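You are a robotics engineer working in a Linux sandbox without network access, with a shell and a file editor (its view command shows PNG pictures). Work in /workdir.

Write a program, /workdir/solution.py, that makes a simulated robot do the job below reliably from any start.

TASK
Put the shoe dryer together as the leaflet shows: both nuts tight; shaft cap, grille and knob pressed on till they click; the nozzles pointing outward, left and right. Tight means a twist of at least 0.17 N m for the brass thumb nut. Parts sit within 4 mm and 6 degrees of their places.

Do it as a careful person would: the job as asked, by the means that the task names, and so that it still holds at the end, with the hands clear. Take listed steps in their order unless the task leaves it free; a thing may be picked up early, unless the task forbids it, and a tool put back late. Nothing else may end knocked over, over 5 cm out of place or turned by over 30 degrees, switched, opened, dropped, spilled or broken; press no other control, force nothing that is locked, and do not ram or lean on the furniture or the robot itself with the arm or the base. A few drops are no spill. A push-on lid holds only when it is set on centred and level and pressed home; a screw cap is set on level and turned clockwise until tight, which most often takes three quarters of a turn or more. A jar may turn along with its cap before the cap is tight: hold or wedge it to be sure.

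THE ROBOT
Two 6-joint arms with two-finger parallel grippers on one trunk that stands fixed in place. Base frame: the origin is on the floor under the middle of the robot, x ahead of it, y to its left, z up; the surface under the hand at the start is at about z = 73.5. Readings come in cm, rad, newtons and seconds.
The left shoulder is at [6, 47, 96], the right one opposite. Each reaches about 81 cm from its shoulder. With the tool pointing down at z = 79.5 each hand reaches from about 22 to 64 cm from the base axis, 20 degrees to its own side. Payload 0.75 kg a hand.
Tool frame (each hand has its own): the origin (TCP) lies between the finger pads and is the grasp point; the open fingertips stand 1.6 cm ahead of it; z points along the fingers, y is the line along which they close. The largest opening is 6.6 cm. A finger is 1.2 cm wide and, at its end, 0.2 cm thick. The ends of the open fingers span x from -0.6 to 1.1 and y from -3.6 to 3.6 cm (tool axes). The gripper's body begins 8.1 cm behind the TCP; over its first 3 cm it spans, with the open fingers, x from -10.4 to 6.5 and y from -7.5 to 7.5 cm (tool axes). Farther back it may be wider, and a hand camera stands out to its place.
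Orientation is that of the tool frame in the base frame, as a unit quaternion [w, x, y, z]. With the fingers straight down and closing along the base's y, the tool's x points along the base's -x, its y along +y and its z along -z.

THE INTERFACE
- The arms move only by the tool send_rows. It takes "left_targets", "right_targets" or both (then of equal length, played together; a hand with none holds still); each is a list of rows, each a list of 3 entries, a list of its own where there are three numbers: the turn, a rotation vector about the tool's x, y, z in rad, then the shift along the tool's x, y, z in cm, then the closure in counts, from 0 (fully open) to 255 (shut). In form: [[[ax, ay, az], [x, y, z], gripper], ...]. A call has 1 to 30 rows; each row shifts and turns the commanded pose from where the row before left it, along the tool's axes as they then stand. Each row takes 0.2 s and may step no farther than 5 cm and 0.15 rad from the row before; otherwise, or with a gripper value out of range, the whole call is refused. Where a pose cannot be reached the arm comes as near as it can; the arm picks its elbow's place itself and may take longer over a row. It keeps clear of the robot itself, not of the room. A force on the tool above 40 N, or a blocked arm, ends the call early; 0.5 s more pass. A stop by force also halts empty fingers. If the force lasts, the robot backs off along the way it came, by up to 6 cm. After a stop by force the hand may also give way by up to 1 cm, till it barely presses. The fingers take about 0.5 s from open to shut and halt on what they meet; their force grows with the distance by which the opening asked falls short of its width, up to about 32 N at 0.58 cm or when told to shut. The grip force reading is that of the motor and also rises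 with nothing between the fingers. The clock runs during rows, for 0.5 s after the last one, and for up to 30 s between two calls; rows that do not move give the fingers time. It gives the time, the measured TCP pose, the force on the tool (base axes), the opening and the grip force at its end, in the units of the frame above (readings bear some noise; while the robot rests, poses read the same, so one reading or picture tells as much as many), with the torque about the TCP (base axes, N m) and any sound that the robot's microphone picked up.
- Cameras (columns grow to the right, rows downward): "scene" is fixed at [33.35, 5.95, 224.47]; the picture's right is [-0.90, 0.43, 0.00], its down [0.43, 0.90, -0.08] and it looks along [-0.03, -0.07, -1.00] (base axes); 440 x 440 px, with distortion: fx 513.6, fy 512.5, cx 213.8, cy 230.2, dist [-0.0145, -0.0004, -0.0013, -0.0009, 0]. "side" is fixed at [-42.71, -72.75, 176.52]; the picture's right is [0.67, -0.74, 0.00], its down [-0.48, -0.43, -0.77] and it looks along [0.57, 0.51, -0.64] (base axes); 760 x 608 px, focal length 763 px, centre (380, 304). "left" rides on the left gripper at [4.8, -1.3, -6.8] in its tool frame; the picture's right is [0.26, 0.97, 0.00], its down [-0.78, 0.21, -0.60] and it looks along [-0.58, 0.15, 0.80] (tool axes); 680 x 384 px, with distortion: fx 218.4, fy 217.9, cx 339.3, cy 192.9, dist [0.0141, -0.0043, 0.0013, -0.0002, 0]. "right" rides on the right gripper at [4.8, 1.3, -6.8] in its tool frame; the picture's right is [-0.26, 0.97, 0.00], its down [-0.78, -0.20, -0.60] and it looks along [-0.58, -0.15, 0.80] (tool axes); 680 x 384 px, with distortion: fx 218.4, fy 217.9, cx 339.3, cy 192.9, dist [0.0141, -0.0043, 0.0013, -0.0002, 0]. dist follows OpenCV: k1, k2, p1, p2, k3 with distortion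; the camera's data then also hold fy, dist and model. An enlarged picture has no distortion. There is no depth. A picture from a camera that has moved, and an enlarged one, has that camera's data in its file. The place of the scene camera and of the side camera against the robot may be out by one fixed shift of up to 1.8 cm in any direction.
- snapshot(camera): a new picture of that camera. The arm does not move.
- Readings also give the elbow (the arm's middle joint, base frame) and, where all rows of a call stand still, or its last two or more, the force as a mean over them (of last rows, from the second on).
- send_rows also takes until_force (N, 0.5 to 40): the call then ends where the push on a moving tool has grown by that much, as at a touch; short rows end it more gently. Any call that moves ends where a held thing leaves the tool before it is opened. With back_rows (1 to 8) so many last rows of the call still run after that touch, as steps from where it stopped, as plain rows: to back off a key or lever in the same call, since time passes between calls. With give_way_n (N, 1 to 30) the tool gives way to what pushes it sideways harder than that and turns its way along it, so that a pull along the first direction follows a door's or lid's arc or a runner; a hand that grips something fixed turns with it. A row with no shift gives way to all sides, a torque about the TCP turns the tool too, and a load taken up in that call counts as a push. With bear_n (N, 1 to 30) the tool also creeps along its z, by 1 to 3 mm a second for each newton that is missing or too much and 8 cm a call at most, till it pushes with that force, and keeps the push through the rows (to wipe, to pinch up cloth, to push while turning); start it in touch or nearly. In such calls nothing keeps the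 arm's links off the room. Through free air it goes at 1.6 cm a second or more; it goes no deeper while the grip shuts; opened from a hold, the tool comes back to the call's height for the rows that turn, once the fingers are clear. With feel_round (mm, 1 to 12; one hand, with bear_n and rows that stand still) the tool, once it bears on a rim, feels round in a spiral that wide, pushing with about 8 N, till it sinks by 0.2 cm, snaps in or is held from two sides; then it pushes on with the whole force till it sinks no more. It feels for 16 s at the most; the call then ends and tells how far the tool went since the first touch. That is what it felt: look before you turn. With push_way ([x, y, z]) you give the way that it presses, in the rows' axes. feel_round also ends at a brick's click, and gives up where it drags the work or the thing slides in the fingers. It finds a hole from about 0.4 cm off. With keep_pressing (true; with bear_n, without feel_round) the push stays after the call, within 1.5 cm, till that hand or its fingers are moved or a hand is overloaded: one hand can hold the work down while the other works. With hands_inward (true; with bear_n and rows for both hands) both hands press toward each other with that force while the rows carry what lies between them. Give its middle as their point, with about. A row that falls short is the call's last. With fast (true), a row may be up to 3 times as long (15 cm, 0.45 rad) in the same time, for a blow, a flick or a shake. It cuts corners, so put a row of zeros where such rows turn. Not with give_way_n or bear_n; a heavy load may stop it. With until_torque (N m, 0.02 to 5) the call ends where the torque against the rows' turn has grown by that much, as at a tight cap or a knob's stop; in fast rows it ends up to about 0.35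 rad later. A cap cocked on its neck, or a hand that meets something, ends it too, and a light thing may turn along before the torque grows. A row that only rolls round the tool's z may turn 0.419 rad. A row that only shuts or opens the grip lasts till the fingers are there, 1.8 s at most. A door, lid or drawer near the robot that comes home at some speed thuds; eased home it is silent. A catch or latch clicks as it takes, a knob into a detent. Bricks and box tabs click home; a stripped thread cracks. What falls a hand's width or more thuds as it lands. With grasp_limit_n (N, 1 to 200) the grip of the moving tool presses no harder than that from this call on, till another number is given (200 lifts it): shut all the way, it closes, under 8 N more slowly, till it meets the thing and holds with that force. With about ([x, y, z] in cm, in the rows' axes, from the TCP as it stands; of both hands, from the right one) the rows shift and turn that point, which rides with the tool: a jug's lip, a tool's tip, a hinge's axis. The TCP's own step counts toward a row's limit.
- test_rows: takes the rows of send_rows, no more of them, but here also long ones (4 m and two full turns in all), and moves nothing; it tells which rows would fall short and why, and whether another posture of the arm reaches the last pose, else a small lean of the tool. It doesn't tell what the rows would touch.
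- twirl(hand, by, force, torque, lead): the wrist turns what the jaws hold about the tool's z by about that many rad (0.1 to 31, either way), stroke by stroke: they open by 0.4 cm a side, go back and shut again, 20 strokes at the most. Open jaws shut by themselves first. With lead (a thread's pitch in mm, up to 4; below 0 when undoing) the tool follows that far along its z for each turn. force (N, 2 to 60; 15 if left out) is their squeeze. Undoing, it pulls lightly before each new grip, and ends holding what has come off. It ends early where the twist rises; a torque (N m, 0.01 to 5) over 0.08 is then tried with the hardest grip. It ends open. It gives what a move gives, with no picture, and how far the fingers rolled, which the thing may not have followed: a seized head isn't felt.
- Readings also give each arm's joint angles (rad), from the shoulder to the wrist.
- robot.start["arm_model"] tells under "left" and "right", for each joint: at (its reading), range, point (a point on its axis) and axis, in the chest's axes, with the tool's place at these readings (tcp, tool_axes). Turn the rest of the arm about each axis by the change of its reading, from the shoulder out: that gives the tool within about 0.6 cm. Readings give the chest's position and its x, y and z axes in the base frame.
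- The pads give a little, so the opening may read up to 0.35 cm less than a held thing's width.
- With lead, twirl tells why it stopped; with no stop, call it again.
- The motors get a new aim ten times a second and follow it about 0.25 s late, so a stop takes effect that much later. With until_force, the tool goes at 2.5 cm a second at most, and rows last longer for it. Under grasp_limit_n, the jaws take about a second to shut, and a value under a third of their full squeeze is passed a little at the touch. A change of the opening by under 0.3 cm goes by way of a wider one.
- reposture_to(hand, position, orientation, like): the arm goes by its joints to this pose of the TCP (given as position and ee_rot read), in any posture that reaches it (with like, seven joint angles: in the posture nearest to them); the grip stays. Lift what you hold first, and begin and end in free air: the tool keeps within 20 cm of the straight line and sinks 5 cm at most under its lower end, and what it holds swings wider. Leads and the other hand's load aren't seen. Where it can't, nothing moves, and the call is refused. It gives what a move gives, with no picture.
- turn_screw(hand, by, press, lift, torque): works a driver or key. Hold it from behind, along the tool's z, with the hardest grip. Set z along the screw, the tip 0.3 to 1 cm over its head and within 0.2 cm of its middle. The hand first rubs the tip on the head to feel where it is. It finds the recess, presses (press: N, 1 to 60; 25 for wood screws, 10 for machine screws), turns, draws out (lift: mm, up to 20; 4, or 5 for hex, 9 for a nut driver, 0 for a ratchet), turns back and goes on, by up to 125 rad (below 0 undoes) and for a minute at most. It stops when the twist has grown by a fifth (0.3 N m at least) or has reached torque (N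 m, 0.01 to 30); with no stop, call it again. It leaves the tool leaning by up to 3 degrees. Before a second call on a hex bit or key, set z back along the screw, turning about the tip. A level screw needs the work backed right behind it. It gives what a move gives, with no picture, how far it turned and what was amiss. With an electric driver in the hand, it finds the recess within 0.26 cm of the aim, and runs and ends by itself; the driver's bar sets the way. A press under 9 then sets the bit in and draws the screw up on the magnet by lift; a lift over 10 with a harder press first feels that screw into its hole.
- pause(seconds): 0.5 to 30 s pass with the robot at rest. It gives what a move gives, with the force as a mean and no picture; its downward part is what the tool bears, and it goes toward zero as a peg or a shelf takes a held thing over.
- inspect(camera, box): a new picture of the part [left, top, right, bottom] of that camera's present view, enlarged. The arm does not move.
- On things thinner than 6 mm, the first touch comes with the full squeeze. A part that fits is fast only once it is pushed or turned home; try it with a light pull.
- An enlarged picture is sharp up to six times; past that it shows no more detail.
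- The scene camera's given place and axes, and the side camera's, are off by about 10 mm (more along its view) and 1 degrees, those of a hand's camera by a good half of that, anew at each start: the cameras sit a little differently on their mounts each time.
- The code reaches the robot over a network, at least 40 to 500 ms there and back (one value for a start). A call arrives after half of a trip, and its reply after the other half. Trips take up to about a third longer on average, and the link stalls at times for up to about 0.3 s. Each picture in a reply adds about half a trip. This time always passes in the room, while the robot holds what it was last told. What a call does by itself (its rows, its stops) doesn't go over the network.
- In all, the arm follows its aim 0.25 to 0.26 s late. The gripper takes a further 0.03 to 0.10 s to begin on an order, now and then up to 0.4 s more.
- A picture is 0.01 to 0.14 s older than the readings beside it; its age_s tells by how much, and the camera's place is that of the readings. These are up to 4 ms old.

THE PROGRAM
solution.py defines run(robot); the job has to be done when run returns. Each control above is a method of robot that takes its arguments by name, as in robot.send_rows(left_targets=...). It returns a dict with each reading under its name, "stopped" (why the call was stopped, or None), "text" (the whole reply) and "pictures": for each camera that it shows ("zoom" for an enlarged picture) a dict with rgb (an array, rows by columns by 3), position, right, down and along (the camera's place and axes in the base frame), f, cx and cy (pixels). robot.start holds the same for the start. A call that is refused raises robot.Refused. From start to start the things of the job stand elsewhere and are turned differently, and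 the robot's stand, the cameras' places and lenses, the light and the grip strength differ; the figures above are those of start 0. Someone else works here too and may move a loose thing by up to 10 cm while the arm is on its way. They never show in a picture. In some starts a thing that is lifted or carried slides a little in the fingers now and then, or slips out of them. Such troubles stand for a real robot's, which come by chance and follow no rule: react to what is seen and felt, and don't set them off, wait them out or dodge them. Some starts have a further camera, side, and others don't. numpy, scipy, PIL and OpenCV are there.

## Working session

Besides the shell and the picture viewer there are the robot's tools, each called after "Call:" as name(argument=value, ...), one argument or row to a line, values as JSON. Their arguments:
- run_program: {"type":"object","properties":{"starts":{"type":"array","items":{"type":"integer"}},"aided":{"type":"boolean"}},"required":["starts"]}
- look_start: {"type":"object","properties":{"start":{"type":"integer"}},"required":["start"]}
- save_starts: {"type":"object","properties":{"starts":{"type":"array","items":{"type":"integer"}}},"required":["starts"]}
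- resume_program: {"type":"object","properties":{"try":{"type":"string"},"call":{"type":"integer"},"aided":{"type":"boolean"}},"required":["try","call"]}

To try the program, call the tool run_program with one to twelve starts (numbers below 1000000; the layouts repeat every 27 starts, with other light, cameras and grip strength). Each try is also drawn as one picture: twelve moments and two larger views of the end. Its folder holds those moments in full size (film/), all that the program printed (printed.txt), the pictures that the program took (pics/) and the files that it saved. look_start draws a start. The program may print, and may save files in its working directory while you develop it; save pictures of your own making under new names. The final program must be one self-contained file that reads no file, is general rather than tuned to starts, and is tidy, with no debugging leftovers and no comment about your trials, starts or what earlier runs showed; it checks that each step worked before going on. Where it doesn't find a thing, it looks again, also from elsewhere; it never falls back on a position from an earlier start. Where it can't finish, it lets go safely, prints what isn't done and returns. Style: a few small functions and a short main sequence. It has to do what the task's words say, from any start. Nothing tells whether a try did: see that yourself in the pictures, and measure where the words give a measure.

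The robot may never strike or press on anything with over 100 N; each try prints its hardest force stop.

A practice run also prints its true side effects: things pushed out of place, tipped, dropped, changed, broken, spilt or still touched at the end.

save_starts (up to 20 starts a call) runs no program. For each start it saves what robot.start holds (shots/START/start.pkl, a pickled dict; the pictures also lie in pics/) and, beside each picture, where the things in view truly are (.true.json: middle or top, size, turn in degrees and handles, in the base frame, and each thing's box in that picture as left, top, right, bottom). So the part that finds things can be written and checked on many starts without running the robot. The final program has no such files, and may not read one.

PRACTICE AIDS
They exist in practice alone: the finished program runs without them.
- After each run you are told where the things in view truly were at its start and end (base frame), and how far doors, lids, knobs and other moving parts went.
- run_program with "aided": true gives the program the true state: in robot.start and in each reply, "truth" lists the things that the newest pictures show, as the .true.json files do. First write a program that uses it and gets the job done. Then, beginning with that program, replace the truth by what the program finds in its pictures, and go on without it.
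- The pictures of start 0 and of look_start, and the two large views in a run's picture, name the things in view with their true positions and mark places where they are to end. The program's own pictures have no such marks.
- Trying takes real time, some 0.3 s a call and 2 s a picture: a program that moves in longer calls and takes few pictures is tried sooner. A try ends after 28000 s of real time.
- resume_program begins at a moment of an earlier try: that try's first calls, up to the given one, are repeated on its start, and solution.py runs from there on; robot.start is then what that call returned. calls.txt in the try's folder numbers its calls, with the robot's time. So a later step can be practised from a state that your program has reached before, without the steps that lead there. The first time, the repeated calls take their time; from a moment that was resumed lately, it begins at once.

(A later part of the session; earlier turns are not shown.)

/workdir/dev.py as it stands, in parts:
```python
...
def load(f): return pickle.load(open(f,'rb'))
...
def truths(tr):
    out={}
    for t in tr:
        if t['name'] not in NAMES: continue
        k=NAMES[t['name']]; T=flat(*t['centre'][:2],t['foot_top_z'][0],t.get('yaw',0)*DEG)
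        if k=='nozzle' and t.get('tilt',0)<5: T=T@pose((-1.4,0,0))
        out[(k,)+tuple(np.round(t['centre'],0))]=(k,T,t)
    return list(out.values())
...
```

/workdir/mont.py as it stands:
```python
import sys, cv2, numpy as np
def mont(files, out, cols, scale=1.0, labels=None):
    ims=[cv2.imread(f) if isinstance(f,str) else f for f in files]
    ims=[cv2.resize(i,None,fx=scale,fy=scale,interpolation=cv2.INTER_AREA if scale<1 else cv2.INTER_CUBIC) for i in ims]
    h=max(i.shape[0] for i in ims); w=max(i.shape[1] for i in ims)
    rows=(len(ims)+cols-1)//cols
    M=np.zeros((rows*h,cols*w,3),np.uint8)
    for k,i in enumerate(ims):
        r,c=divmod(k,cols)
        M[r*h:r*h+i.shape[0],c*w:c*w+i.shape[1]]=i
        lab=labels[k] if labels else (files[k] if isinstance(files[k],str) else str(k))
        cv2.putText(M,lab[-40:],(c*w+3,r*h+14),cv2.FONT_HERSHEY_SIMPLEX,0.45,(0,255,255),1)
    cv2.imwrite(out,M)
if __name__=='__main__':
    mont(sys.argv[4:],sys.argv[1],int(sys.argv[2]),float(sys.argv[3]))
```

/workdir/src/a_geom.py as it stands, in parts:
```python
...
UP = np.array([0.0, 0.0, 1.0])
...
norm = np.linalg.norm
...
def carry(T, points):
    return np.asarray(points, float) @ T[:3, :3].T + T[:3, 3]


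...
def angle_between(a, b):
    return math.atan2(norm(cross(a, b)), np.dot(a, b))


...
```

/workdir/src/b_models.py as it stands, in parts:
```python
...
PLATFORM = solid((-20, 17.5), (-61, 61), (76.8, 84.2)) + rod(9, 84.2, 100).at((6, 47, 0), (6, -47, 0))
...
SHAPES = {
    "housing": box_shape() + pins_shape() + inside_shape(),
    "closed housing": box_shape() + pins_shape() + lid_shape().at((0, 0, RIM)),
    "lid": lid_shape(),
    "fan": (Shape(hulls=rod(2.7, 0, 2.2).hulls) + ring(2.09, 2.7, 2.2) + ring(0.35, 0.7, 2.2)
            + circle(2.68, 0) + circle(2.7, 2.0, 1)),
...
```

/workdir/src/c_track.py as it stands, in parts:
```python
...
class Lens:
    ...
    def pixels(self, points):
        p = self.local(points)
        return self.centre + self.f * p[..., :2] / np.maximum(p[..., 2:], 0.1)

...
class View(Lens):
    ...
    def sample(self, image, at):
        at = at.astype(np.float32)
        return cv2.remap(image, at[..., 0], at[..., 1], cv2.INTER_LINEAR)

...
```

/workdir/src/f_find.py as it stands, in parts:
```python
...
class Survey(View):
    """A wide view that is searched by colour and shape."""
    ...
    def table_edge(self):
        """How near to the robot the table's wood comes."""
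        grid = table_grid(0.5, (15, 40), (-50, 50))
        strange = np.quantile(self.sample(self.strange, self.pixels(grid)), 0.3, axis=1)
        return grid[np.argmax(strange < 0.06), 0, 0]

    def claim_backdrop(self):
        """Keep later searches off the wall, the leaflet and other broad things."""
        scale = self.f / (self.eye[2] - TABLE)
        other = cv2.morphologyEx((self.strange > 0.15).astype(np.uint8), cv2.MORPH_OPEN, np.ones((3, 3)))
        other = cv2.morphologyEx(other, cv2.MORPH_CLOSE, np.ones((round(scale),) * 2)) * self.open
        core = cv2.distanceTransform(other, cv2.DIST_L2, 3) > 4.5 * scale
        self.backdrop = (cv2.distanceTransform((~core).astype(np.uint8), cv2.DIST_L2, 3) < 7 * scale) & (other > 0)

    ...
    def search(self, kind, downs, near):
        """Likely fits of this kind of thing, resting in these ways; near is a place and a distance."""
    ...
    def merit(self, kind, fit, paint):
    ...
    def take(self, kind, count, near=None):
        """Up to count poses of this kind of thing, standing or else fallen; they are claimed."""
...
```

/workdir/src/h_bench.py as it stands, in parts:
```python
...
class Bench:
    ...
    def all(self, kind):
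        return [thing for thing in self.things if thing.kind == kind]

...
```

```bash
cd /workdir; cat exp/common.py; cat t18.py; cat dev.py; ls runs/*/over0.pkl | wc -l; ls runs/*/over0.pkl | tr '\n' ' '
```

```text
import pickle,sys,os
np.set_printoptions(precision=2,suppress=True,linewidth=200)
SHOWN=[0]; CALLS=[0]; TRUTH={}; AUDITS=[0]
NAMES={'dryer housing':'housing','dryer lid':'lid','yellow fan wheel':'fan','red shaft cap':'cap','blue filter':'filter','green charcoal pot':'pot','long air tube':'long tube','short air tube':'short tube','orange nozzle':'nozzle'}
def audit(cell,view):
    n=cell.robot.n; tr={(t['name'],)+tuple(np.round(t['centre'])):t for k in range(n-9,n+1) for t in TRUTH.get(k,[])}
    for t in tr.values():
        k=NAMES.get(t['name']); c=np.array(t['centre'])
        if k:
            d=min([norm((x.middle()-c)[:2]) for x in cell.bench.all(k)],default=99)
            if d>(1.2 if k!='nozzle' else 1.8 if t.get('tilt',0)<5 else 3.5): print('  AUDIT',k,c,t.get('tilt',0),round(d,1))
    if AUDITS[0]<3: pickle.dump(dict(pic=view.dump,camera=view.camera,truth=list(tr.values()),start={k:v for k,v in cell.robot.start.items() if k!='pictures'}),open('over%d.pkl'%AUDITS[0],'wb'))
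    AUDITS[0]+=1; show(view,*[(t.shape,t.T) for t in cell.bench.things])
def show(view,*fits):
    im=(255*(view.rgb[:,:,::-1]/255.)**0.7).astype('u1').copy()
    for shape,T in fits:
        rows=view.visible(shape,T,3000)
        if len(rows):
            _,at,n=view.project(rows,T); d,s=view.nearest_edges(at,n,rows[:,6],3)
            for a,dd,ss in zip(at,d,s): cv2.circle(im,tuple(np.round(a*4).astype(int)),3,(0,255,0) if abs(dd)<1.5 and ss>.25 else (0,0,255),-1,cv2.LINE_AA,2)
    os.makedirs('o',exist_ok=True); cv2.imwrite('o/%03d.jpg'%SHOWN[0],im); print('     [o%03d] c%d'%(SHOWN[0],CALLS[0])); SHOWN[0]+=1
class Counted:
    def __init__(s,robot,n=0): s.r,s.n,s.start,s.Refused=robot,n,robot.start,robot.Refused
    def __getattr__(s,k):
        f=getattr(s.r,k)
        def g(**kw):
            s.n+=1; CALLS[0]=s.n; r=f(**kw); s.last=r
            for t in r.get('truth',[]): TRUTH.setdefault(s.n,[]).append(t)
            for l in r['text'].splitlines():
                if any(w in l.lower() for w in('sound','click','heard','thud','short','crack')): print('    TEXT',s.n,l[:300])
            return r
        return g
def save(cell,tag):
    b=cell.bench; slots=[s for v in SLOTS.values() for s in v]
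    st=dict(n=cell.robot.n,start=cell.robot.start,cal=(cell.calibration.state,cell.calibration.cover),busy=cell.busy,ground=b.ground,table=b.table,
      things=[(t.kind,t.T,[i for i,s in enumerate(slots) if s is t.slot]) for t in b.things],
      stiction={s:a.stiction for s,a in cell.arms.items()},arms={s:(a.lag,a.closure,b.things.index(a.load) if a.load else None,a.held,a.reply) for s,a in cell.arms.items()})
    import gzip; pickle.dump(st,gzip.open(f'st_{tag}.pkl','wb',1)); print('== saved',tag,'call',cell.robot.n,flush=True)
def restore(robot,f):
    import gzip; st=pickle.load(gzip.open(f)); robot=Counted(robot,st['n']); robot.start=st['start']; cell=Cell(robot); b=cell.bench; slots=[s for v in SLOTS.values() for s in v]
    cell.calibration.state,cell.calibration.cover=st['cal']; cell.busy,b.ground,b.table=st['busy'],st['ground'],st['table']
    for k,T,i in st['things']: b.things.append(Thing(k,T)); b.things[-1].slot=slots[i[0]] if i else None
    for s,(lag,cl,ld,held,reply) in st['arms'].items():
        a=cell.arms[s]; a.lag,a.closure,a.load,a.held=lag,cl,None if ld is None else b.things[ld],held; a.note(reply)
        if 'stiction' in st: a.stiction=st['stiction'][s]
    return cell
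def logged(f):
    def run(robot):
        sys.stdout=open('log.txt','w',buffering=1)
        try: f(robot)
        except Exception:
            import traceback; traceback.print_exc(file=sys.stdout)
        finally: sys.stdout.close(); sys.stdout=sys.__stdout__
    return run
def brief(r): return ' | '.join(l for l in r['text'].splitlines() if not any(l.startswith(w) for w in('left_pos','right_pos','left_ee','right_ee','chest','left_joint','right_joint','left_elbow','right_elbow','left_mean','right_mean','left_grasp','right_grasp')))
START=int(os.getcwd().split('start')[-1]) if 'start' in os.getcwd() else -1
from dev import *
import io,contextlib
for s in map(int,sys.argv[1:]):
    d=survey(s); m=merge(d['tiles']); tr=truths(d['truth']); cal=Calibration(d['start'])
    V=Survey(m,campose(m),PLATFORM.hulls); buf=io.StringIO()
    with contextlib.redirect_stdout(buf):
        fix=[T for k,T,t in tr if k=='housing'][0]@inv(V.take('housing',1)[0])
        V=Survey(m,fix@campose(m),PLATFORM.hulls); H=[T for k,T,t in tr if k=='housing'][0]; H[2,3]=TABLE+FEET
        cal.mounts['scene']=campose(m); cal.state[-3:]=*H[:2,3],yaw_of(H); cal.cover[-3:,-3:]=np.diag([.01,.01,1e-5])
        V=View(m,campose(m)); T=inv(fix)@H; cal.see_housing('scene',None,V,refine(SHAPES['housing'],[V],T,T,doubt(1,1)))
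        V=Survey(m,cal.camera('scene'),PLATFORM.hulls); V.edge=V.table_edge(); B=Bench(cal.chains)
        for kind in KINDS:
            B.things+=[Thing(kind,T) for T in V.take(kind,KINDS[kind].count)]
            if kind=='lid': V.claim_backdrop()
    B.furnish(); V.claim([h for t in B.all('stand') for h in t.hulls()])
    ground,table=V.clutter(B.grid)
    pickle.dump(([(t.kind,t.T) for t in B.things],ground,table,d['start']['arm_model'],d['start']['chest position']),open(f'v/things{s}.pkl','wb'))
    bad=[]
    for k,T,t in tr:
        c=np.array(t['centre']); ds=[norm((x.middle()-c)[:2]) for x in B.all(k)]
        if not ds or min(ds)>(1.2 if k!='nozzle' else 1.6 if t.get('tilt',0)<5 else 3.5): bad.append((k,c[:2].tolist(),np.round(min(ds,default=99),1)))
        elif k=='nozzle' and abs(math.acos(B.all(k)[np.argmin(ds)].T[2,2])/DEG-t.get('tilt',0))>15: bad.append((k,c[:2].tolist(),'tilt'))
    if bad: print('BAD',bad,'\n',buf.getvalue())
    print(s,len(B.things),[l.split()[-5] if 0 else ' '.join(l.split()[1:3]) for l in buf.getvalue().splitlines() if l.split()[1] in('nut','knob','rack')],[k for k in KINDS if len(B.all(k))<KINDS[k].count],flush=True)
import sys,pickle,glob,time,os
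sys.path.insert(0,'/workdir')
from mont import mont
PAR={}
def P(n,v): return PAR.setdefault(n,v)
for f in sorted(glob.glob('/workdir/src/[a-y]_*.py')): exec(compile(open(f).read(),f,'exec'))
np.set_printoptions(precision=2,suppress=True,linewidth=200)
def quat(q): return Rotation.from_quat([q[1],q[2],q[3],q[0]]).as_matrix()
def campose(p):
    u,_,v=np.linalg.svd(np.c_[p['right'],p['down'],p['along']]); return pose(p['position'],u@v)
def load(f): return pickle.load(open(f,'rb'))
def overlay(view,shape,T,col=(0,255,0),im=None,gamma=0.7):
    if im is None: im=(255*(view.rgb[:,:,::-1]/255.)**gamma).astype('u1').copy()
    rows=view.visible(shape,T,3000)
    if len(rows):
        _,at,n=view.project(rows,T); d,s=view.nearest_edges(at,n,rows[:,6],3)
        for a,dd,ss in zip(at,d,s): cv2.circle(im,tuple(np.round(a*4).astype(int)),3,col if abs(dd)<1.5 and ss>.25 else (0,0,255),-1,cv2.LINE_AA,2)
    return im
def merge(tiles,k=3):
    f=tiles[0]['f']; n=440*k
    cx=max(t['cx'] for t in tiles); cy=max(t['cy'] for t in tiles); rgb=np.zeros((n,n,3),'u1')
    for t in tiles:
        s=f/t['f']; M=np.array([[s,0,cx-s*t['cx']],[0,s,cy-s*t['cy']]])
        cv2.warpAffine(t['rgb'],M,(n,n),rgb,cv2.INTER_LINEAR,cv2.BORDER_TRANSPARENT)
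    return dict(tiles[0],rgb=rgb,f=f,cx=cx,cy=cy)
import json
def pic(f):
    p=json.load(open(f[:-4]+'.json')); p={k:(np.array(v) if isinstance(v,list) else v) for k,v in p.items()}; p['rgb']=cv2.imread(f)[:,:,::-1]; return p
def survey(s): return load(glob.glob(f'/workdir/runs/*_start{s}/survey.pkl')[0])
NAMES={'dryer housing':'housing','dryer lid':'lid','yellow fan wheel':'fan','red shaft cap':'cap','blue filter':'filter','green charcoal pot':'pot','long air tube':'long tube','short air tube':'short tube','orange nozzle':'nozzle'}
def truths(tr):
    out={}
    for t in tr:
        if t['name'] not in NAMES: continue
        k=NAMES[t['name']]; T=flat(*t['centre'][:2],t['foot_top_z'][0],t.get('yaw',0)*DEG)
        if k=='nozzle' and t.get('tilt',0)<5: T=T@pose((-1.4,0,0))
        out[(k,)+tuple(np.round(t['centre'],0))]=(k,T,t)
    return list(out.values())
def scene_view(s):
    d=survey(s); m=merge(d['tiles']); V=View(m,campose(m)); tr=truths(d['truth'])
    H=[T for k,T,t in tr if k=='housing'][0]
    f=locate(SHAPES['housing'],[V],H,doubt([5,5,.01],[.01,.01,3]),6)
    return d,m,View(m,H@inv(f.T)@V.camera),tr
def rectify(V,T,x,y,k=20,grid=True):
    xs,ys=np.meshgrid(np.arange(-x,x,1/k),np.arange(y,-y,-1/k))
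    at=V.pixels(carry(T,np.stack([xs,ys,0*xs],-1))).astype('f4')
    im=cv2.remap(V.rgb,at[...,0],at[...,1],cv2.INTER_CUBIC)[:,:,::-1].copy()
    if grid:
        for a in range(-x,x+1):
            for b in range(-y,y+1): cv2.circle(im,(int((a+x)*k),int((y-b)*k)),2 if a%5==0 and b%5==0 else 0,(0,255,0),-1)
    return im
def bench_of(s):
    th,g,tb,am,cp=load(f'/workdir/v/things{s}.pkl'); st={'arm_model':am,'chest position':cp}
    B=Bench({a:Chain(st,a) for a in SIDES}); B.things=[Thing(*t) for t in th]; B.ground,B.table=g,tb; return B
def draw_bench(B,marks=()):
    top=B.terrain().levels[0]; im=cv2.applyColorMap((np.sqrt((top-TABLE).clip(0,30)/30)*255).astype('u1'),cv2.COLORMAP_JET); im[~B.table]//=2
    for T in marks: cv2.polylines(im,[Terrain.cells(carry(T,[(13.5,7.5,0),(-13.5,7.5,0),(-13.5,-7.5,0),(13.5,-7.5,0)]))[:,::-1].astype('i4')],True,(255,255,255))
    return im[::-1,::-1][40:440,100:850].copy()
_TH={}
def raw(d,n):
    """the picture behind overlay n of run dir d"""
    small=lambda im: cv2.resize(cv2.cvtColor(im,cv2.COLOR_BGR2GRAY),(32,18),interpolation=cv2.INTER_AREA).astype('f4')
    if d not in _TH: _TH[d]=[(f,small((255*(cv2.imread(f)/255.)**.7).astype('u1'))) for f in sorted(glob.glob(d+'/pics/*zoom.png'))]
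    o=small(cv2.imread(f'{d}/o/{n:03d}.jpg')); return min(_TH[d],key=lambda t:abs(t[1]-o).mean())[0]
def show(*a): pass
50
runs/022_start27/over0.pkl runs/022_start31/over0.pkl runs/022_start35/over0.pkl runs/022_start46/over0.pkl runs/022_start47/over0.pkl runs/022_start53/over0.pkl runs/029_start28/over0.pkl runs/029_start31/over0.pkl runs/029_start46/over0.pkl runs/029_start47/over0.pkl runs/030_start29/over0.pkl runs/030_start34/over0.pkl runs/030_start36/over0.pkl runs/030_start38/over0.pkl runs/030_start40/over0.pkl runs/030_start41/over0.pkl runs/030_start43/over0.pkl runs/030_start49/over0.pkl runs/030_start52/over0.pkl runs/030_start55/over0.pkl runs/031_start57/over0.pkl runs/031_start61/over0.pkl runs/031_start65/over0.pkl runs/031_start67/over0.pkl runs/031_start74/over0.pkl runs/031_start78/over0.pkl runs/032_start156/over0.pkl runs/032_start158/over0.pkl runs/032_start159/over0.pkl runs/032_start81/over0.pkl runs/032_start84/over0.pkl runs/032_start86/over0.pkl runs/032_start87/over0.pkl runs/032_start91/over0.pkl runs/032_start93/over0.pkl runs/032_start96/over0.pkl runs/032_start98/over0.pkl runs/032_start99/over0.pkl runs/033_start103/over0.pkl runs/033_start106/over0.pkl runs/033_start81/over0.pkl runs/033_start83/over0.pkl runs/033_start86/over0.pkl runs/033_start88/over0.pkl runs/033_start91/over0.pkl runs/033_start94/over0.pkl runs/033_start95/over0.pkl runs/033_start97/over0.pkl runs/033_start98/over0.pkl runs/033_start99/over0.pkl 
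```

```bash
cd /workdir; cat src/c_track.py
```

```text
# ---------------------------------------------------------------- fitting shapes to pictures

PAD = 48


class Lens:
    """A pinhole camera at a pose."""

    def __init__(self, picture, camera):
        self.f, self.centre = picture["f"], np.array([picture["cx"], picture["cy"]])
        self.size, self.camera, self.eye = np.array(picture["rgb"].shape[1::-1]), camera, camera[:3, 3]

    def local(self, points):
        return (points - self.camera[:3, 3]) @ self.camera[:3, :3]

    def pixels(self, points):
        p = self.local(points)
        return self.centre + self.f * p[..., :2] / np.maximum(p[..., 2:], 0.1)

    def inside(self, points, margin=3):
        at = self.pixels(points)
        return ((at > margin) & (at < self.size - 1 - margin)).all(-1) & (self.local(points)[..., 2] > 2)

    def on_level(self, pixels, z):
        """Where the rays of these pixels meet the height z."""
        flat_rays = (np.asarray(pixels, float) - self.centre) / self.f
        rays = flat_rays @ self.camera[:3, :2].T + self.camera[:3, 2]
        return self.camera[:3, 3] + rays * (z - self.camera[2, 3]) / np.minimum(rays[..., 2:], -0.05)


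class View(Lens):
    """An undistorted picture, its camera's pose and the solids that block it."""

    def __init__(self, picture, camera, blockers=()):
        super().__init__(picture, camera)
        self.rgb, self.blockers, self.maps = np.ascontiguousarray(picture["rgb"]), list(blockers), {}
        light = cv2.GaussianBlur(np.log(self.rgb.astype(np.float32) + 20), (0, 0), 0.9)
        gx, gy = (cv2.Sobel(light, -1, a, 1 - a, scale=1 / 8) for a in (1, 0))
        mean = np.full((1, 3), 1 / 3)
        self.tensor = cv2.merge([cv2.transform(g, mean) for g in (gx * gx, gx * gy, gy * gy)])
        self.slope = cv2.merge([cv2.transform(g, mean) for g in (gx, gy)])
        self.faint = max(0.018, 3.0 * math.sqrt(np.median(self.tensor[::4, ::4, 0])))

    def free(self, points):
        seen = self.inside(points)
        if seen.any():
            aim = unit(points[seen].mean(0) - self.eye)
            spread = math.acos(min(1, (unit(points[seen] - self.eye) @ aim).min()))
            for hull in self.blockers:
                way = hull.middle - self.eye
                far = math.sqrt(way @ way)
                if far < hull.radius or math.acos(min(1, way @ aim / far)) < spread + math.asin(hull.radius / far):
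                    seen[seen] = ~hull.hides(points[seen], self.eye)
        return seen

    def visible(self, shape, T, most=1200):
        """The contour samples of the shape at T (in its own frame) that this view shows."""
        eye = carry(inv(T), self.camera[:3, 3])
        rows = shape.contours(eye)
        rows = rows[self.free(carry(T, rows[:, :3]))]
        rows = rows[abs((unit(rows[:, :3] - eye) * rows[:, 3:6]).sum(1)) < 0.996]
        rows = rows[np.linspace(0, len(rows) - 1, min(len(rows), most)).astype(int)]
        for hull in shape.hulls:
            rows = rows[~hull.hides(rows[:, :3], eye)]
        return rows

    def project(self, rows, T):
        points = carry(T, rows[:, :3])
        at = self.pixels(points)
        along = unit(self.pixels(points + 0.01 * rows[:, 3:6] @ T[:3, :3].T) - at)
        return points, at, np.c_[-along[:, 1], along[:, 0]]

    def sample(self, image, at):
        at = at.astype(np.float32)
        return cv2.remap(image, at[..., 0], at[..., 1], cv2.INTER_LINEAR)

    def contrast(self, tensor, nx, ny):
        """Edge contrast across the normal (nx, ny), less that along it."""
        across = nx * nx * tensor[..., 0] + 2 * nx * ny * tensor[..., 1] + ny * ny * tensor[..., 2]
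        along = tensor[..., 0] + tensor[..., 2] - across
        return np.sqrt(np.maximum(across - 3 * along, 0))

    def nearest_edges(self, at, normals, shades, reach):
        """Per sample: the signed distance to the likeliest edge, and its strength."""
        steps = np.arange(-reach - 1, reach + 2)
        spots = at[:, None] + steps[:, None] * normals[:, None]
        along = 1.5 * np.c_[normals[:, 1], -normals[:, 0]][:, None]
        tensor = sum(self.sample(self.tensor, spots + k * along) for k in (-1, 0, 1)) / 3
        c = self.contrast(tensor, normals[:, :1], normals[:, 1:])
        left, mid, right = c[:, :-2], c[:, 1:-1], c[:, 2:]
        rise = (self.sample(self.slope, spots[:, 1:-1]) * normals[:, None]).sum(2) * shades[:, None]
        strength = (mid / (mid + 0.5 * self.faint)) ** 2 * ((mid > left) & (mid >= right) & (rise <= 0))
        best = np.arange(len(at)), (strength * np.exp(-(steps[1:-1] / (1.3 * reach)) ** 2)).argmax(1)
        fine = 0.5 * (left - right)[best] / np.minimum((left - 2 * mid + right)[best], -1e-9)
        return steps[1:-1][best[1]] + np.clip(fine, -0.5, 0.5), strength[best]

    def edge_maps(self, cell):
        """Coarse, padded maps of edge strength for eight directions."""
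        if cell not in self.maps:
            maps = []
            for a in np.arange(8) * math.pi / 8:
                c = self.contrast(self.tensor, math.cos(a), math.sin(a))
                c = cv2.dilate(c * c / (c * c + 2 * self.faint ** 2), np.ones((cell + 1, cell + 1)))
                maps.append(np.pad(cv2.GaussianBlur(c[cell // 2::cell, cell // 2::cell], (0, 0), 0.6), PAD))
            self.maps[cell] = maps
        return self.maps[cell]

    def best_shifts(self, shape, T, reach, count, paint=None):
        """Scores and poses, shifted across the view by up to reach cm, where the edges
        match best; with a paint mask, also where the body lies on that paint."""
        rows = self.visible(shape, T, 160)
        if len(rows) < 12:
            return []
        points, at, normals = self.project(rows, T)
        scale = self.f / self.local(points)[:, 2].mean()
        cell = int(np.clip(math.sqrt(reach * scale) / 2, 2, 8))
        n = min(math.ceil(reach * scale / cell), PAD - 2)
        maps, bins = self.edge_maps(cell), direction_bins(normals)
        corners = (at // cell).astype(int) + PAD - n
        score = sum(maps[b][v:v + 2 * n + 1, u:u + 2 * n + 1] for b, (u, v) in zip(bins, corners)) / len(at)
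        if paint is not None:
            grid = cell * np.stack(np.meshgrid(*[np.arange(-n, n + 1)] * 2), -1).reshape(-1, 2)
            body = self.sample(paint, self.pixels(carry(T, shape.body))[:, None] + grid)
            score *= body.mean(0).reshape(score.shape) ** 0.5
        peaks = np.argwhere(score == cv2.dilate(score, np.ones((5, 5))))
        peaks = peaks[np.argsort(-score[tuple(peaks.T)])[:count]]
        middle = points.mean(0)
        aims = middle + (peaks[:, ::-1] - n) @ self.camera[:3, :2].T * cell / scale
        return [(score[tuple(p)], pose(self.eye, between(middle - self.eye, aim - self.eye)) @ pose(-self.eye) @ T)
                for p, aim in zip(peaks, aims)]

    def best_slides(self, shape, T, reach):
        """Scores and poses, slid on the table by up to reach cm and turned, where the edges match best."""
        rows, maps, found = self.visible(shape, T, 120), np.array(self.edge_maps(6)), []
        steps = np.arange(-reach, reach + 0.1, 0.4)
        shifts = np.stack(np.meshgrid(steps, steps, [0]), -1).reshape(-1, 3)
        for yaw in np.arange(-2.5 * reach, 2.5 * reach + 1, 2.5) * DEG if len(rows) > 12 else []:
            S = T @ flat(0, 0, 0, yaw)
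            points, _, normals = self.project(rows, S)
            at = np.clip(self.pixels(points + shifts[:, None]) // 6, -1, self.size // 6 + 1).astype(int) + PAD
            score = maps[direction_bins(normals), at[..., 1], at[..., 0]].mean(1)
            found += [(score[k], shifted(S, shifts[k])) for k in np.argsort(-score)[:12]]
        return found


def direction_bins(normals):
    return np.round(np.arctan2(normals[:, 1], normals[:, 0]) * 8 / math.pi).astype(int) % 8


def distinct(guesses, count):
    """The best of these scored poses, without near repeats."""
    kept = []
    for score, T in sorted(guesses, key=lambda guess: -guess[0]):
        if len(kept) < count and all(norm(T[:3, 3] - S[:3, 3]) > 0.6 or norm(T[:3, :3] - S[:3, :3]) > 0.3 for _, S in kept):
            kept.append((score, T))
    return kept


class Fit:
    """A fitted pose, the share of its edges that were found, and its covariance about the middle."""

    def __init__(self, T, score=0.0, count=0, cover=np.eye(6) * 99, middle=(0, 0, 0)):
        self.T, self.score, self.count, self.cover, self.middle = T, score, count, cover, middle
        self.spread = np.sqrt(np.diag(cover))


def doubt(shift, tilt, axes=np.eye(3)):
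    """Information matrix for a pose known to shift (cm) and tilt (degrees) along axes."""
    sigma = np.r_[np.broadcast_to(shift, 3), np.broadcast_to(tilt, 3) * DEG]
    frame = np.kron(np.eye(2), axes)
    return frame @ np.diag(sigma ** -2.0) @ frame.T


def edge_equations(view, rows, T, pivot, reach):
    points, at, normals = view.project(rows, T)
    miss, strength = view.nearest_edges(at, normals, rows[:, 6], reach)
    p = view.local(points)
    pull = np.c_[normals, -(normals * p[:, :2]).sum(1) / p[:, 2]] * (view.f / p[:, 2:]) @ view.camera[:3, :3].T
    return np.c_[pull, cross(points - pivot, pull)], miss, strength, view.f / p[:, 2]


def refine(shape, views, T, prior, information, reaches=(9, 6, 4, 3, 2, 2)):
    """Move T till the shape's edges lie on those of the views."""
    middle = shape.middle
    for k, reach in enumerate(reaches):
        if k % 2 == 0:
            seen = [(v, rows) for v in views for rows in [v.visible(shape, T)] if len(rows) > 5]
        if not seen:
            return Fit(T)
        pivot = carry(T, middle)
        parts = [edge_equations(v, rows, T, pivot, reach) for v, rows in seen]
        J, miss, strength, scale = (np.concatenate(p) for p in zip(*parts))
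        noise = np.hypot(0.6, 0.012 * scale)
        drift, step = offset(T, prior, middle), np.zeros(6)
        for width in (0.6 * reach, 0.35 * reach, 0.2 * reach):
            weight = strength / (1 + ((miss - J @ step) / np.hypot(width, noise)) ** 2) ** 2
            weight *= 0.15 / (noise ** 2 + 0.01 * reach ** 2)
            H = J.T @ (J * weight[:, None]) + information
            step = np.linalg.solve(H, J.T @ (weight * miss) - information @ drift)
        T = nudged(T, step, pivot)
    score = np.mean(strength * np.exp(-0.5 * ((miss - J @ step) / (1.6 * noise)) ** 2))
    return Fit(T, score, len(miss), inv(H), middle)


def locate(shape, views, prior, information, reach=0.0, tries=3):
    """The best fit within about reach cm of the prior pose."""
    starts = [prior] + ([T for _, T in views[0].best_shifts(shape, prior, reach, tries)] if reach else [])
    fits = [refine(shape, views, T, prior, information) for T in starts]
    most = max(f.count for f in fits)
    return max(fits, key=lambda f: f.score * min(1, f.count / (0.6 * most + 1)))
```

```bash
cd /workdir; cat > t52.py <<'E'
from dev import *
import io,contextlib
seen=set(); out=[]
for f in sorted(glob.glob('runs/*/over0.pkl'))[::-1]:
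    s=f.split('start')[1].split('/')[0]
    if s in seen: continue
    seen.add(s); d=load(f); tr=truths(d['truth'])
    if not tr: continue
    with contextlib.redirect_stdout(io.StringIO()):
        V=Survey(d['pic'],d['camera'],PLATFORM.hulls); V.edge=V.table_edge()
        V.take('housing',1); V.take('lid',1); V.claim_backdrop()
        paint=V.paint('grey black'); fits={k:V.search(k,[-UP],None) for k in('long tube','short tube')}
    def raw(k,f):
        share=V.sample(paint,V.pixels(carry(f.T,SHAPES[k].body))[None]).mean(); return f.score,share,V.merit(k,f,paint)
    for k,T,t in tr:
        if 'tube' not in k: continue
        a=angle_between(V.eye-T[:3,3],UP); row=[]
        for kk in fits:
            near=[f for f in fits[kk] if norm((f.T-T)[:2,3])<2.6]
            row.append(max([raw(kk,f) for f in near],key=lambda r:r[2],default=(0,0,0)))
        print(s,k[:5],round(a,3),np.round(row[0],2),np.round(row[1],2),flush=True)
    for kk in fits:
        far=[(V.merit(kk,f,paint),f.T[:2,3]) for f in fits[kk] if all(norm((f.T-T)[:2,3])>=2.6 for k,T,t in tr if 'tube' in k)]
        m=max(far,key=lambda x:x[0],default=(0,0))
        if m[0]>.3: print(s,'   false',kk,round(m[0],2),m[1])
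E
time python t52.py > t52.log; sort -k3,3n t52.log | grep -v false | awk '$3<0.2' ; grep false t52.log
```

```text
99 short 0.015 [0.59 1.   0.49] [0.56 1.   0.56]
34 short 0.092 [0.47 0.87 0.41] [0.61 0.95 0.61]
53 short 0.106 [0.45 0.9  0.45] [0.56 1.   0.56]
88 long  0.126 [0.52 0.77 0.51] [0.49 0.95 0.49]
29 long  0.129 [0.57 0.98 0.57] [0.47 0.98 0.47]
94 short 0.13 [0.42 0.92 0.42] [0.62 0.99 0.62]
40 short 0.133 [0.39 0.78 0.39] [0.54 0.93 0.54]
99 short 0.139 [0.4  0.73 0.36] [0.61 0.9  0.61]
41 short 0.156 [0.34 0.9  0.34] [0.54 0.98 0.54]
40 long  0.171 [0.63 0.62 0.56] [0.57 0.9  0.57]
86 short 0.172 [0.39 0.84 0.39] [0.64 0.93 0.64]
65 long  0.181 [0.62 0.87 0.62] [0.55 0.98 0.55]
86 short 0.189 [0.39 0.78 0.39] [0.61 0.91 0.61]
46 long  0.191 [0.67 0.92 0.67] [0.55 1.   0.55]
88 long  0.193 [0.57 0.66 0.54] [0.53 0.84 0.53]
40 long  0.195 [0.64 0.65 0.59] [0.57 0.92 0.57]
99    false long tube 0.33 [ 59.01 -30.67]
99    false short tube 0.55 [ 41.76 -46.57]
98    false short tube 0.61 [ 74.02 -36.32]
97    false short tube 0.61 [ 52.37 -38.79]
95    false short tube 0.64 [ 68.58 -28.63]
94    false short tube 0.62 [ 52.68 -46.35]
91    false long tube 0.3 [ 70.26 -14.38]
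91    false short tube 0.64 [ 64.6  -19.92]
86    false short tube 0.37 [ 39.76 -24.84]
83    false long tube 0.31 [ 57.93 -18.55]
83    false short tube 0.58 [ 70.61 -10.95]
81    false long tube 0.42 [ 61.2 -36.4]
81    false short tube 0.59 [ 63.08 -44.21]
106    false long tube 0.31 [ 69.17 -23.41]
106    false short tube 0.57 [ 70.72 -60.07]
103    false long tube 0.32 [ 56.24 -25.4 ]
103    false short tube 0.44 [ 56.37 -56.8 ]
96    false short tube 0.62 [ 26.12 -46.81]
93    false long tube 0.38 [30.55 14.73]
93    false short tube 0.62 [ 73.76 -26.87]
87    false short tube 0.64 [ 55.2  -28.09]
84    false long tube 0.31 [ 51.05 -45.13]
84    false short tube 0.65 [ 38.05 -42.31]
159    false long tube 0.31 [ 74.55 -34.13]
159    false short tube 0.64 [ 34.57 -40.66]
158    false short tube 0.66 [ 54.75 -33.02]
156    false short tube 0.65 [ 54.03 -53.99]
78    false long tube 0.31 [ 74.18 -34.37]
78    false short tube 0.59 [ 34.27 -40.36]
74    false short tube 0.63 [ 75.96 -25.25]
67    false short tube 0.6 [ 55.04 -45.33]
65    false long tube 0.55 [ 30.55 -18.38]
65    false short tube 0.56 [ 30.53 -18.39]
61    false long tube 0.36 [ 65.65 -23.57]
57    false long tube 0.33 [ 51.19 -45.23]
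57    false short tube 0.41 [ 29.26 -21.44]
55    false long tube 0.41 [ 66.04 -37.52]
55    false short tube 0.63 [ 67.44 -38.63]
52    false long tube 0.33 [ 69.02 -23.15]
52    false short tube 0.61 [ 75.24 -51.81]
49    false long tube 0.32 [ 50.29 -42.52]
49    false short tube 0.65 [ 54.76 -64.77]
43    false short tube 0.64 [ 52.43 -37.93]
41    false long tube 0.5 [ 31.12 -24.06]
41    false short tube 0.54 [ 75.76 -45.8 ]
40    false long tube 0.51 [ 66.84 -15.09]
40    false short tube 0.54 [ 66.85 -15.08]
38    false long tube 0.37 [ 28.84 -18.03]
38    false short tube 0.61 [ 49.39 -60.71]
36    false long tube 0.33 [ 48.87 -22.05]
36    false short tube 0.57 [ 52.39 -56.82]
34    false long tube 0.31 [ 69.04 -21.85]
34    false short tube 0.39 [ 42.59 -66.63]
29    false short tube 0.5 [70.45 -9.8 ]
47    false short tube 0.54 [ 63.95 -39.8 ]
46    false long tube 0.4 [ 23.19 -13.72]
46    false short tube 0.6 [ 52.94 -24.43]
31    false short tube 0.32 [ 55.25 -27.82]
28    false long tube 0.34 [ 70.78 -43.39]
28    false short tube 0.57 [ 67.09 -38.23]
53    false short tube 0.61 [ 61.96 -46.95]
35    false short tube 0.62 [ 64.62 -59.48]
27    false long tube 0.33 [ 56.35 -30.12]
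27    false short tube 0.64 [ 57.65 -34.3 ]
real	1m25.634s
user	1m25.159s
sys	0m1.251s
```

```bash
cd /workdir; grep "^99 \|^65 \|^40 \|^41 " t52.log; echo; grep -v false t52.log | grep long | tr -d '[]' | sort -k6,6n | head -12; echo; grep -v false t52.log | grep short | tr -d '[]' | sort -k6,6nr | head -12
```

```text
99 long  0.345 [0.72 0.47 0.49] [0.27 0.29 0.11]
99 long  0.362 [0.57 0.84 0.57] [0 0 0]
99 short 0.139 [0.4  0.73 0.36] [0.61 0.9  0.61]
99 short 0.015 [0.59 1.   0.49] [0.56 1.   0.56]
99    false long tube 0.33 [ 59.01 -30.67]
99    false short tube 0.55 [ 41.76 -46.57]
65 long  0.181 [0.62 0.87 0.62] [0.55 0.98 0.55]
65 long  0.336 [0.7  0.94 0.7 ] [0.6  0.99 0.6 ]
65 short 0.252 [0.29 0.6  0.25] [0.65 0.9  0.65]
65 short 0.204 [0.31 0.83 0.31] [0.61 0.93 0.61]
65    false long tube 0.55 [ 30.55 -18.38]
65    false short tube 0.56 [ 30.53 -18.39]
41 long  0.474 [0.59 0.91 0.59] [0.41 0.9  0.41]
41 long  0.375 [0.59 0.97 0.59] [0 0 0]
41 short 0.328 [0.28 0.77 0.28] [0.58 0.93 0.58]
41 short 0.156 [0.34 0.9  0.34] [0.54 0.98 0.54]
41    false long tube 0.5 [ 31.12 -24.06]
41    false short tube 0.54 [ 75.76 -45.8 ]
40 long  0.171 [0.63 0.62 0.56] [0.57 0.9  0.57]
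40 long  0.195 [0.64 0.65 0.59] [0.57 0.92 0.57]
40 short 0.133 [0.39 0.78 0.39] [0.54 0.93 0.54]
40 short 0.269 [0.27 0.65 0.25] [0.61 0.64 0.56]
40    false long tube 0.51 [ 66.84 -15.09]
40    false short tube 0.54 [ 66.85 -15.08]

91 long  0.418 0.63 0.25 0.22 0.22 0.57 0.18
31 long  0.875 0.54 0.47 0.36 0.46 0.94 0.46
99 long  0.345 0.72 0.47 0.49 0.27 0.29 0.11
67 long  0.493 0.51 1.   0.51 0.37 1.   0.37
88 long  0.126 0.52 0.77 0.51 0.49 0.95 0.49
86 long  0.334 0.67 0.54 0.52 0.64 0.8  0.64
29 long  0.465 0.53 0.99 0.53 0.31 0.96 0.31
88 long  0.193 0.57 0.66 0.54 0.53 0.84 0.53
67 long  0.454 0.55 0.98 0.55 0.38 0.98 0.38
27 long  1.0 0.56 0.99 0.56 0.29 0.96 0.29
40 long  0.171 0.63 0.62 0.56 0.57 0.9  0.57
103 long  0.734 0.57 0.98 0.57 0.3 1.  0.3

99 short 0.015 0.59 1.   0.49 0.56 1.   0.56
53 short 0.106 0.45 0.9  0.45 0.56 1.   0.56
47 short 0.206 0.43 0.85 0.43 0.64 0.87 0.64
94 short 0.13 0.42 0.92 0.42 0.62 0.99 0.62
34 short 0.092 0.47 0.87 0.41 0.61 0.95 0.61
74 short 0.223 0.41 0.95 0.41 0.64 0.94 0.64
40 short 0.133 0.39 0.78 0.39 0.54 0.93 0.54
86 short 0.172 0.39 0.84 0.39 0.64 0.93 0.64
86 short 0.189 0.39 0.78 0.39 0.61 0.91 0.61
78 short 0.223 0.38 0.88 0.38 0.59 0.9  0.59
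159 short 0.304 0.37 0.85 0.37 0.62 0.98 0.62
46 short 0.277 0.36 0.79 0.36 0.68 0.95 0.68
```

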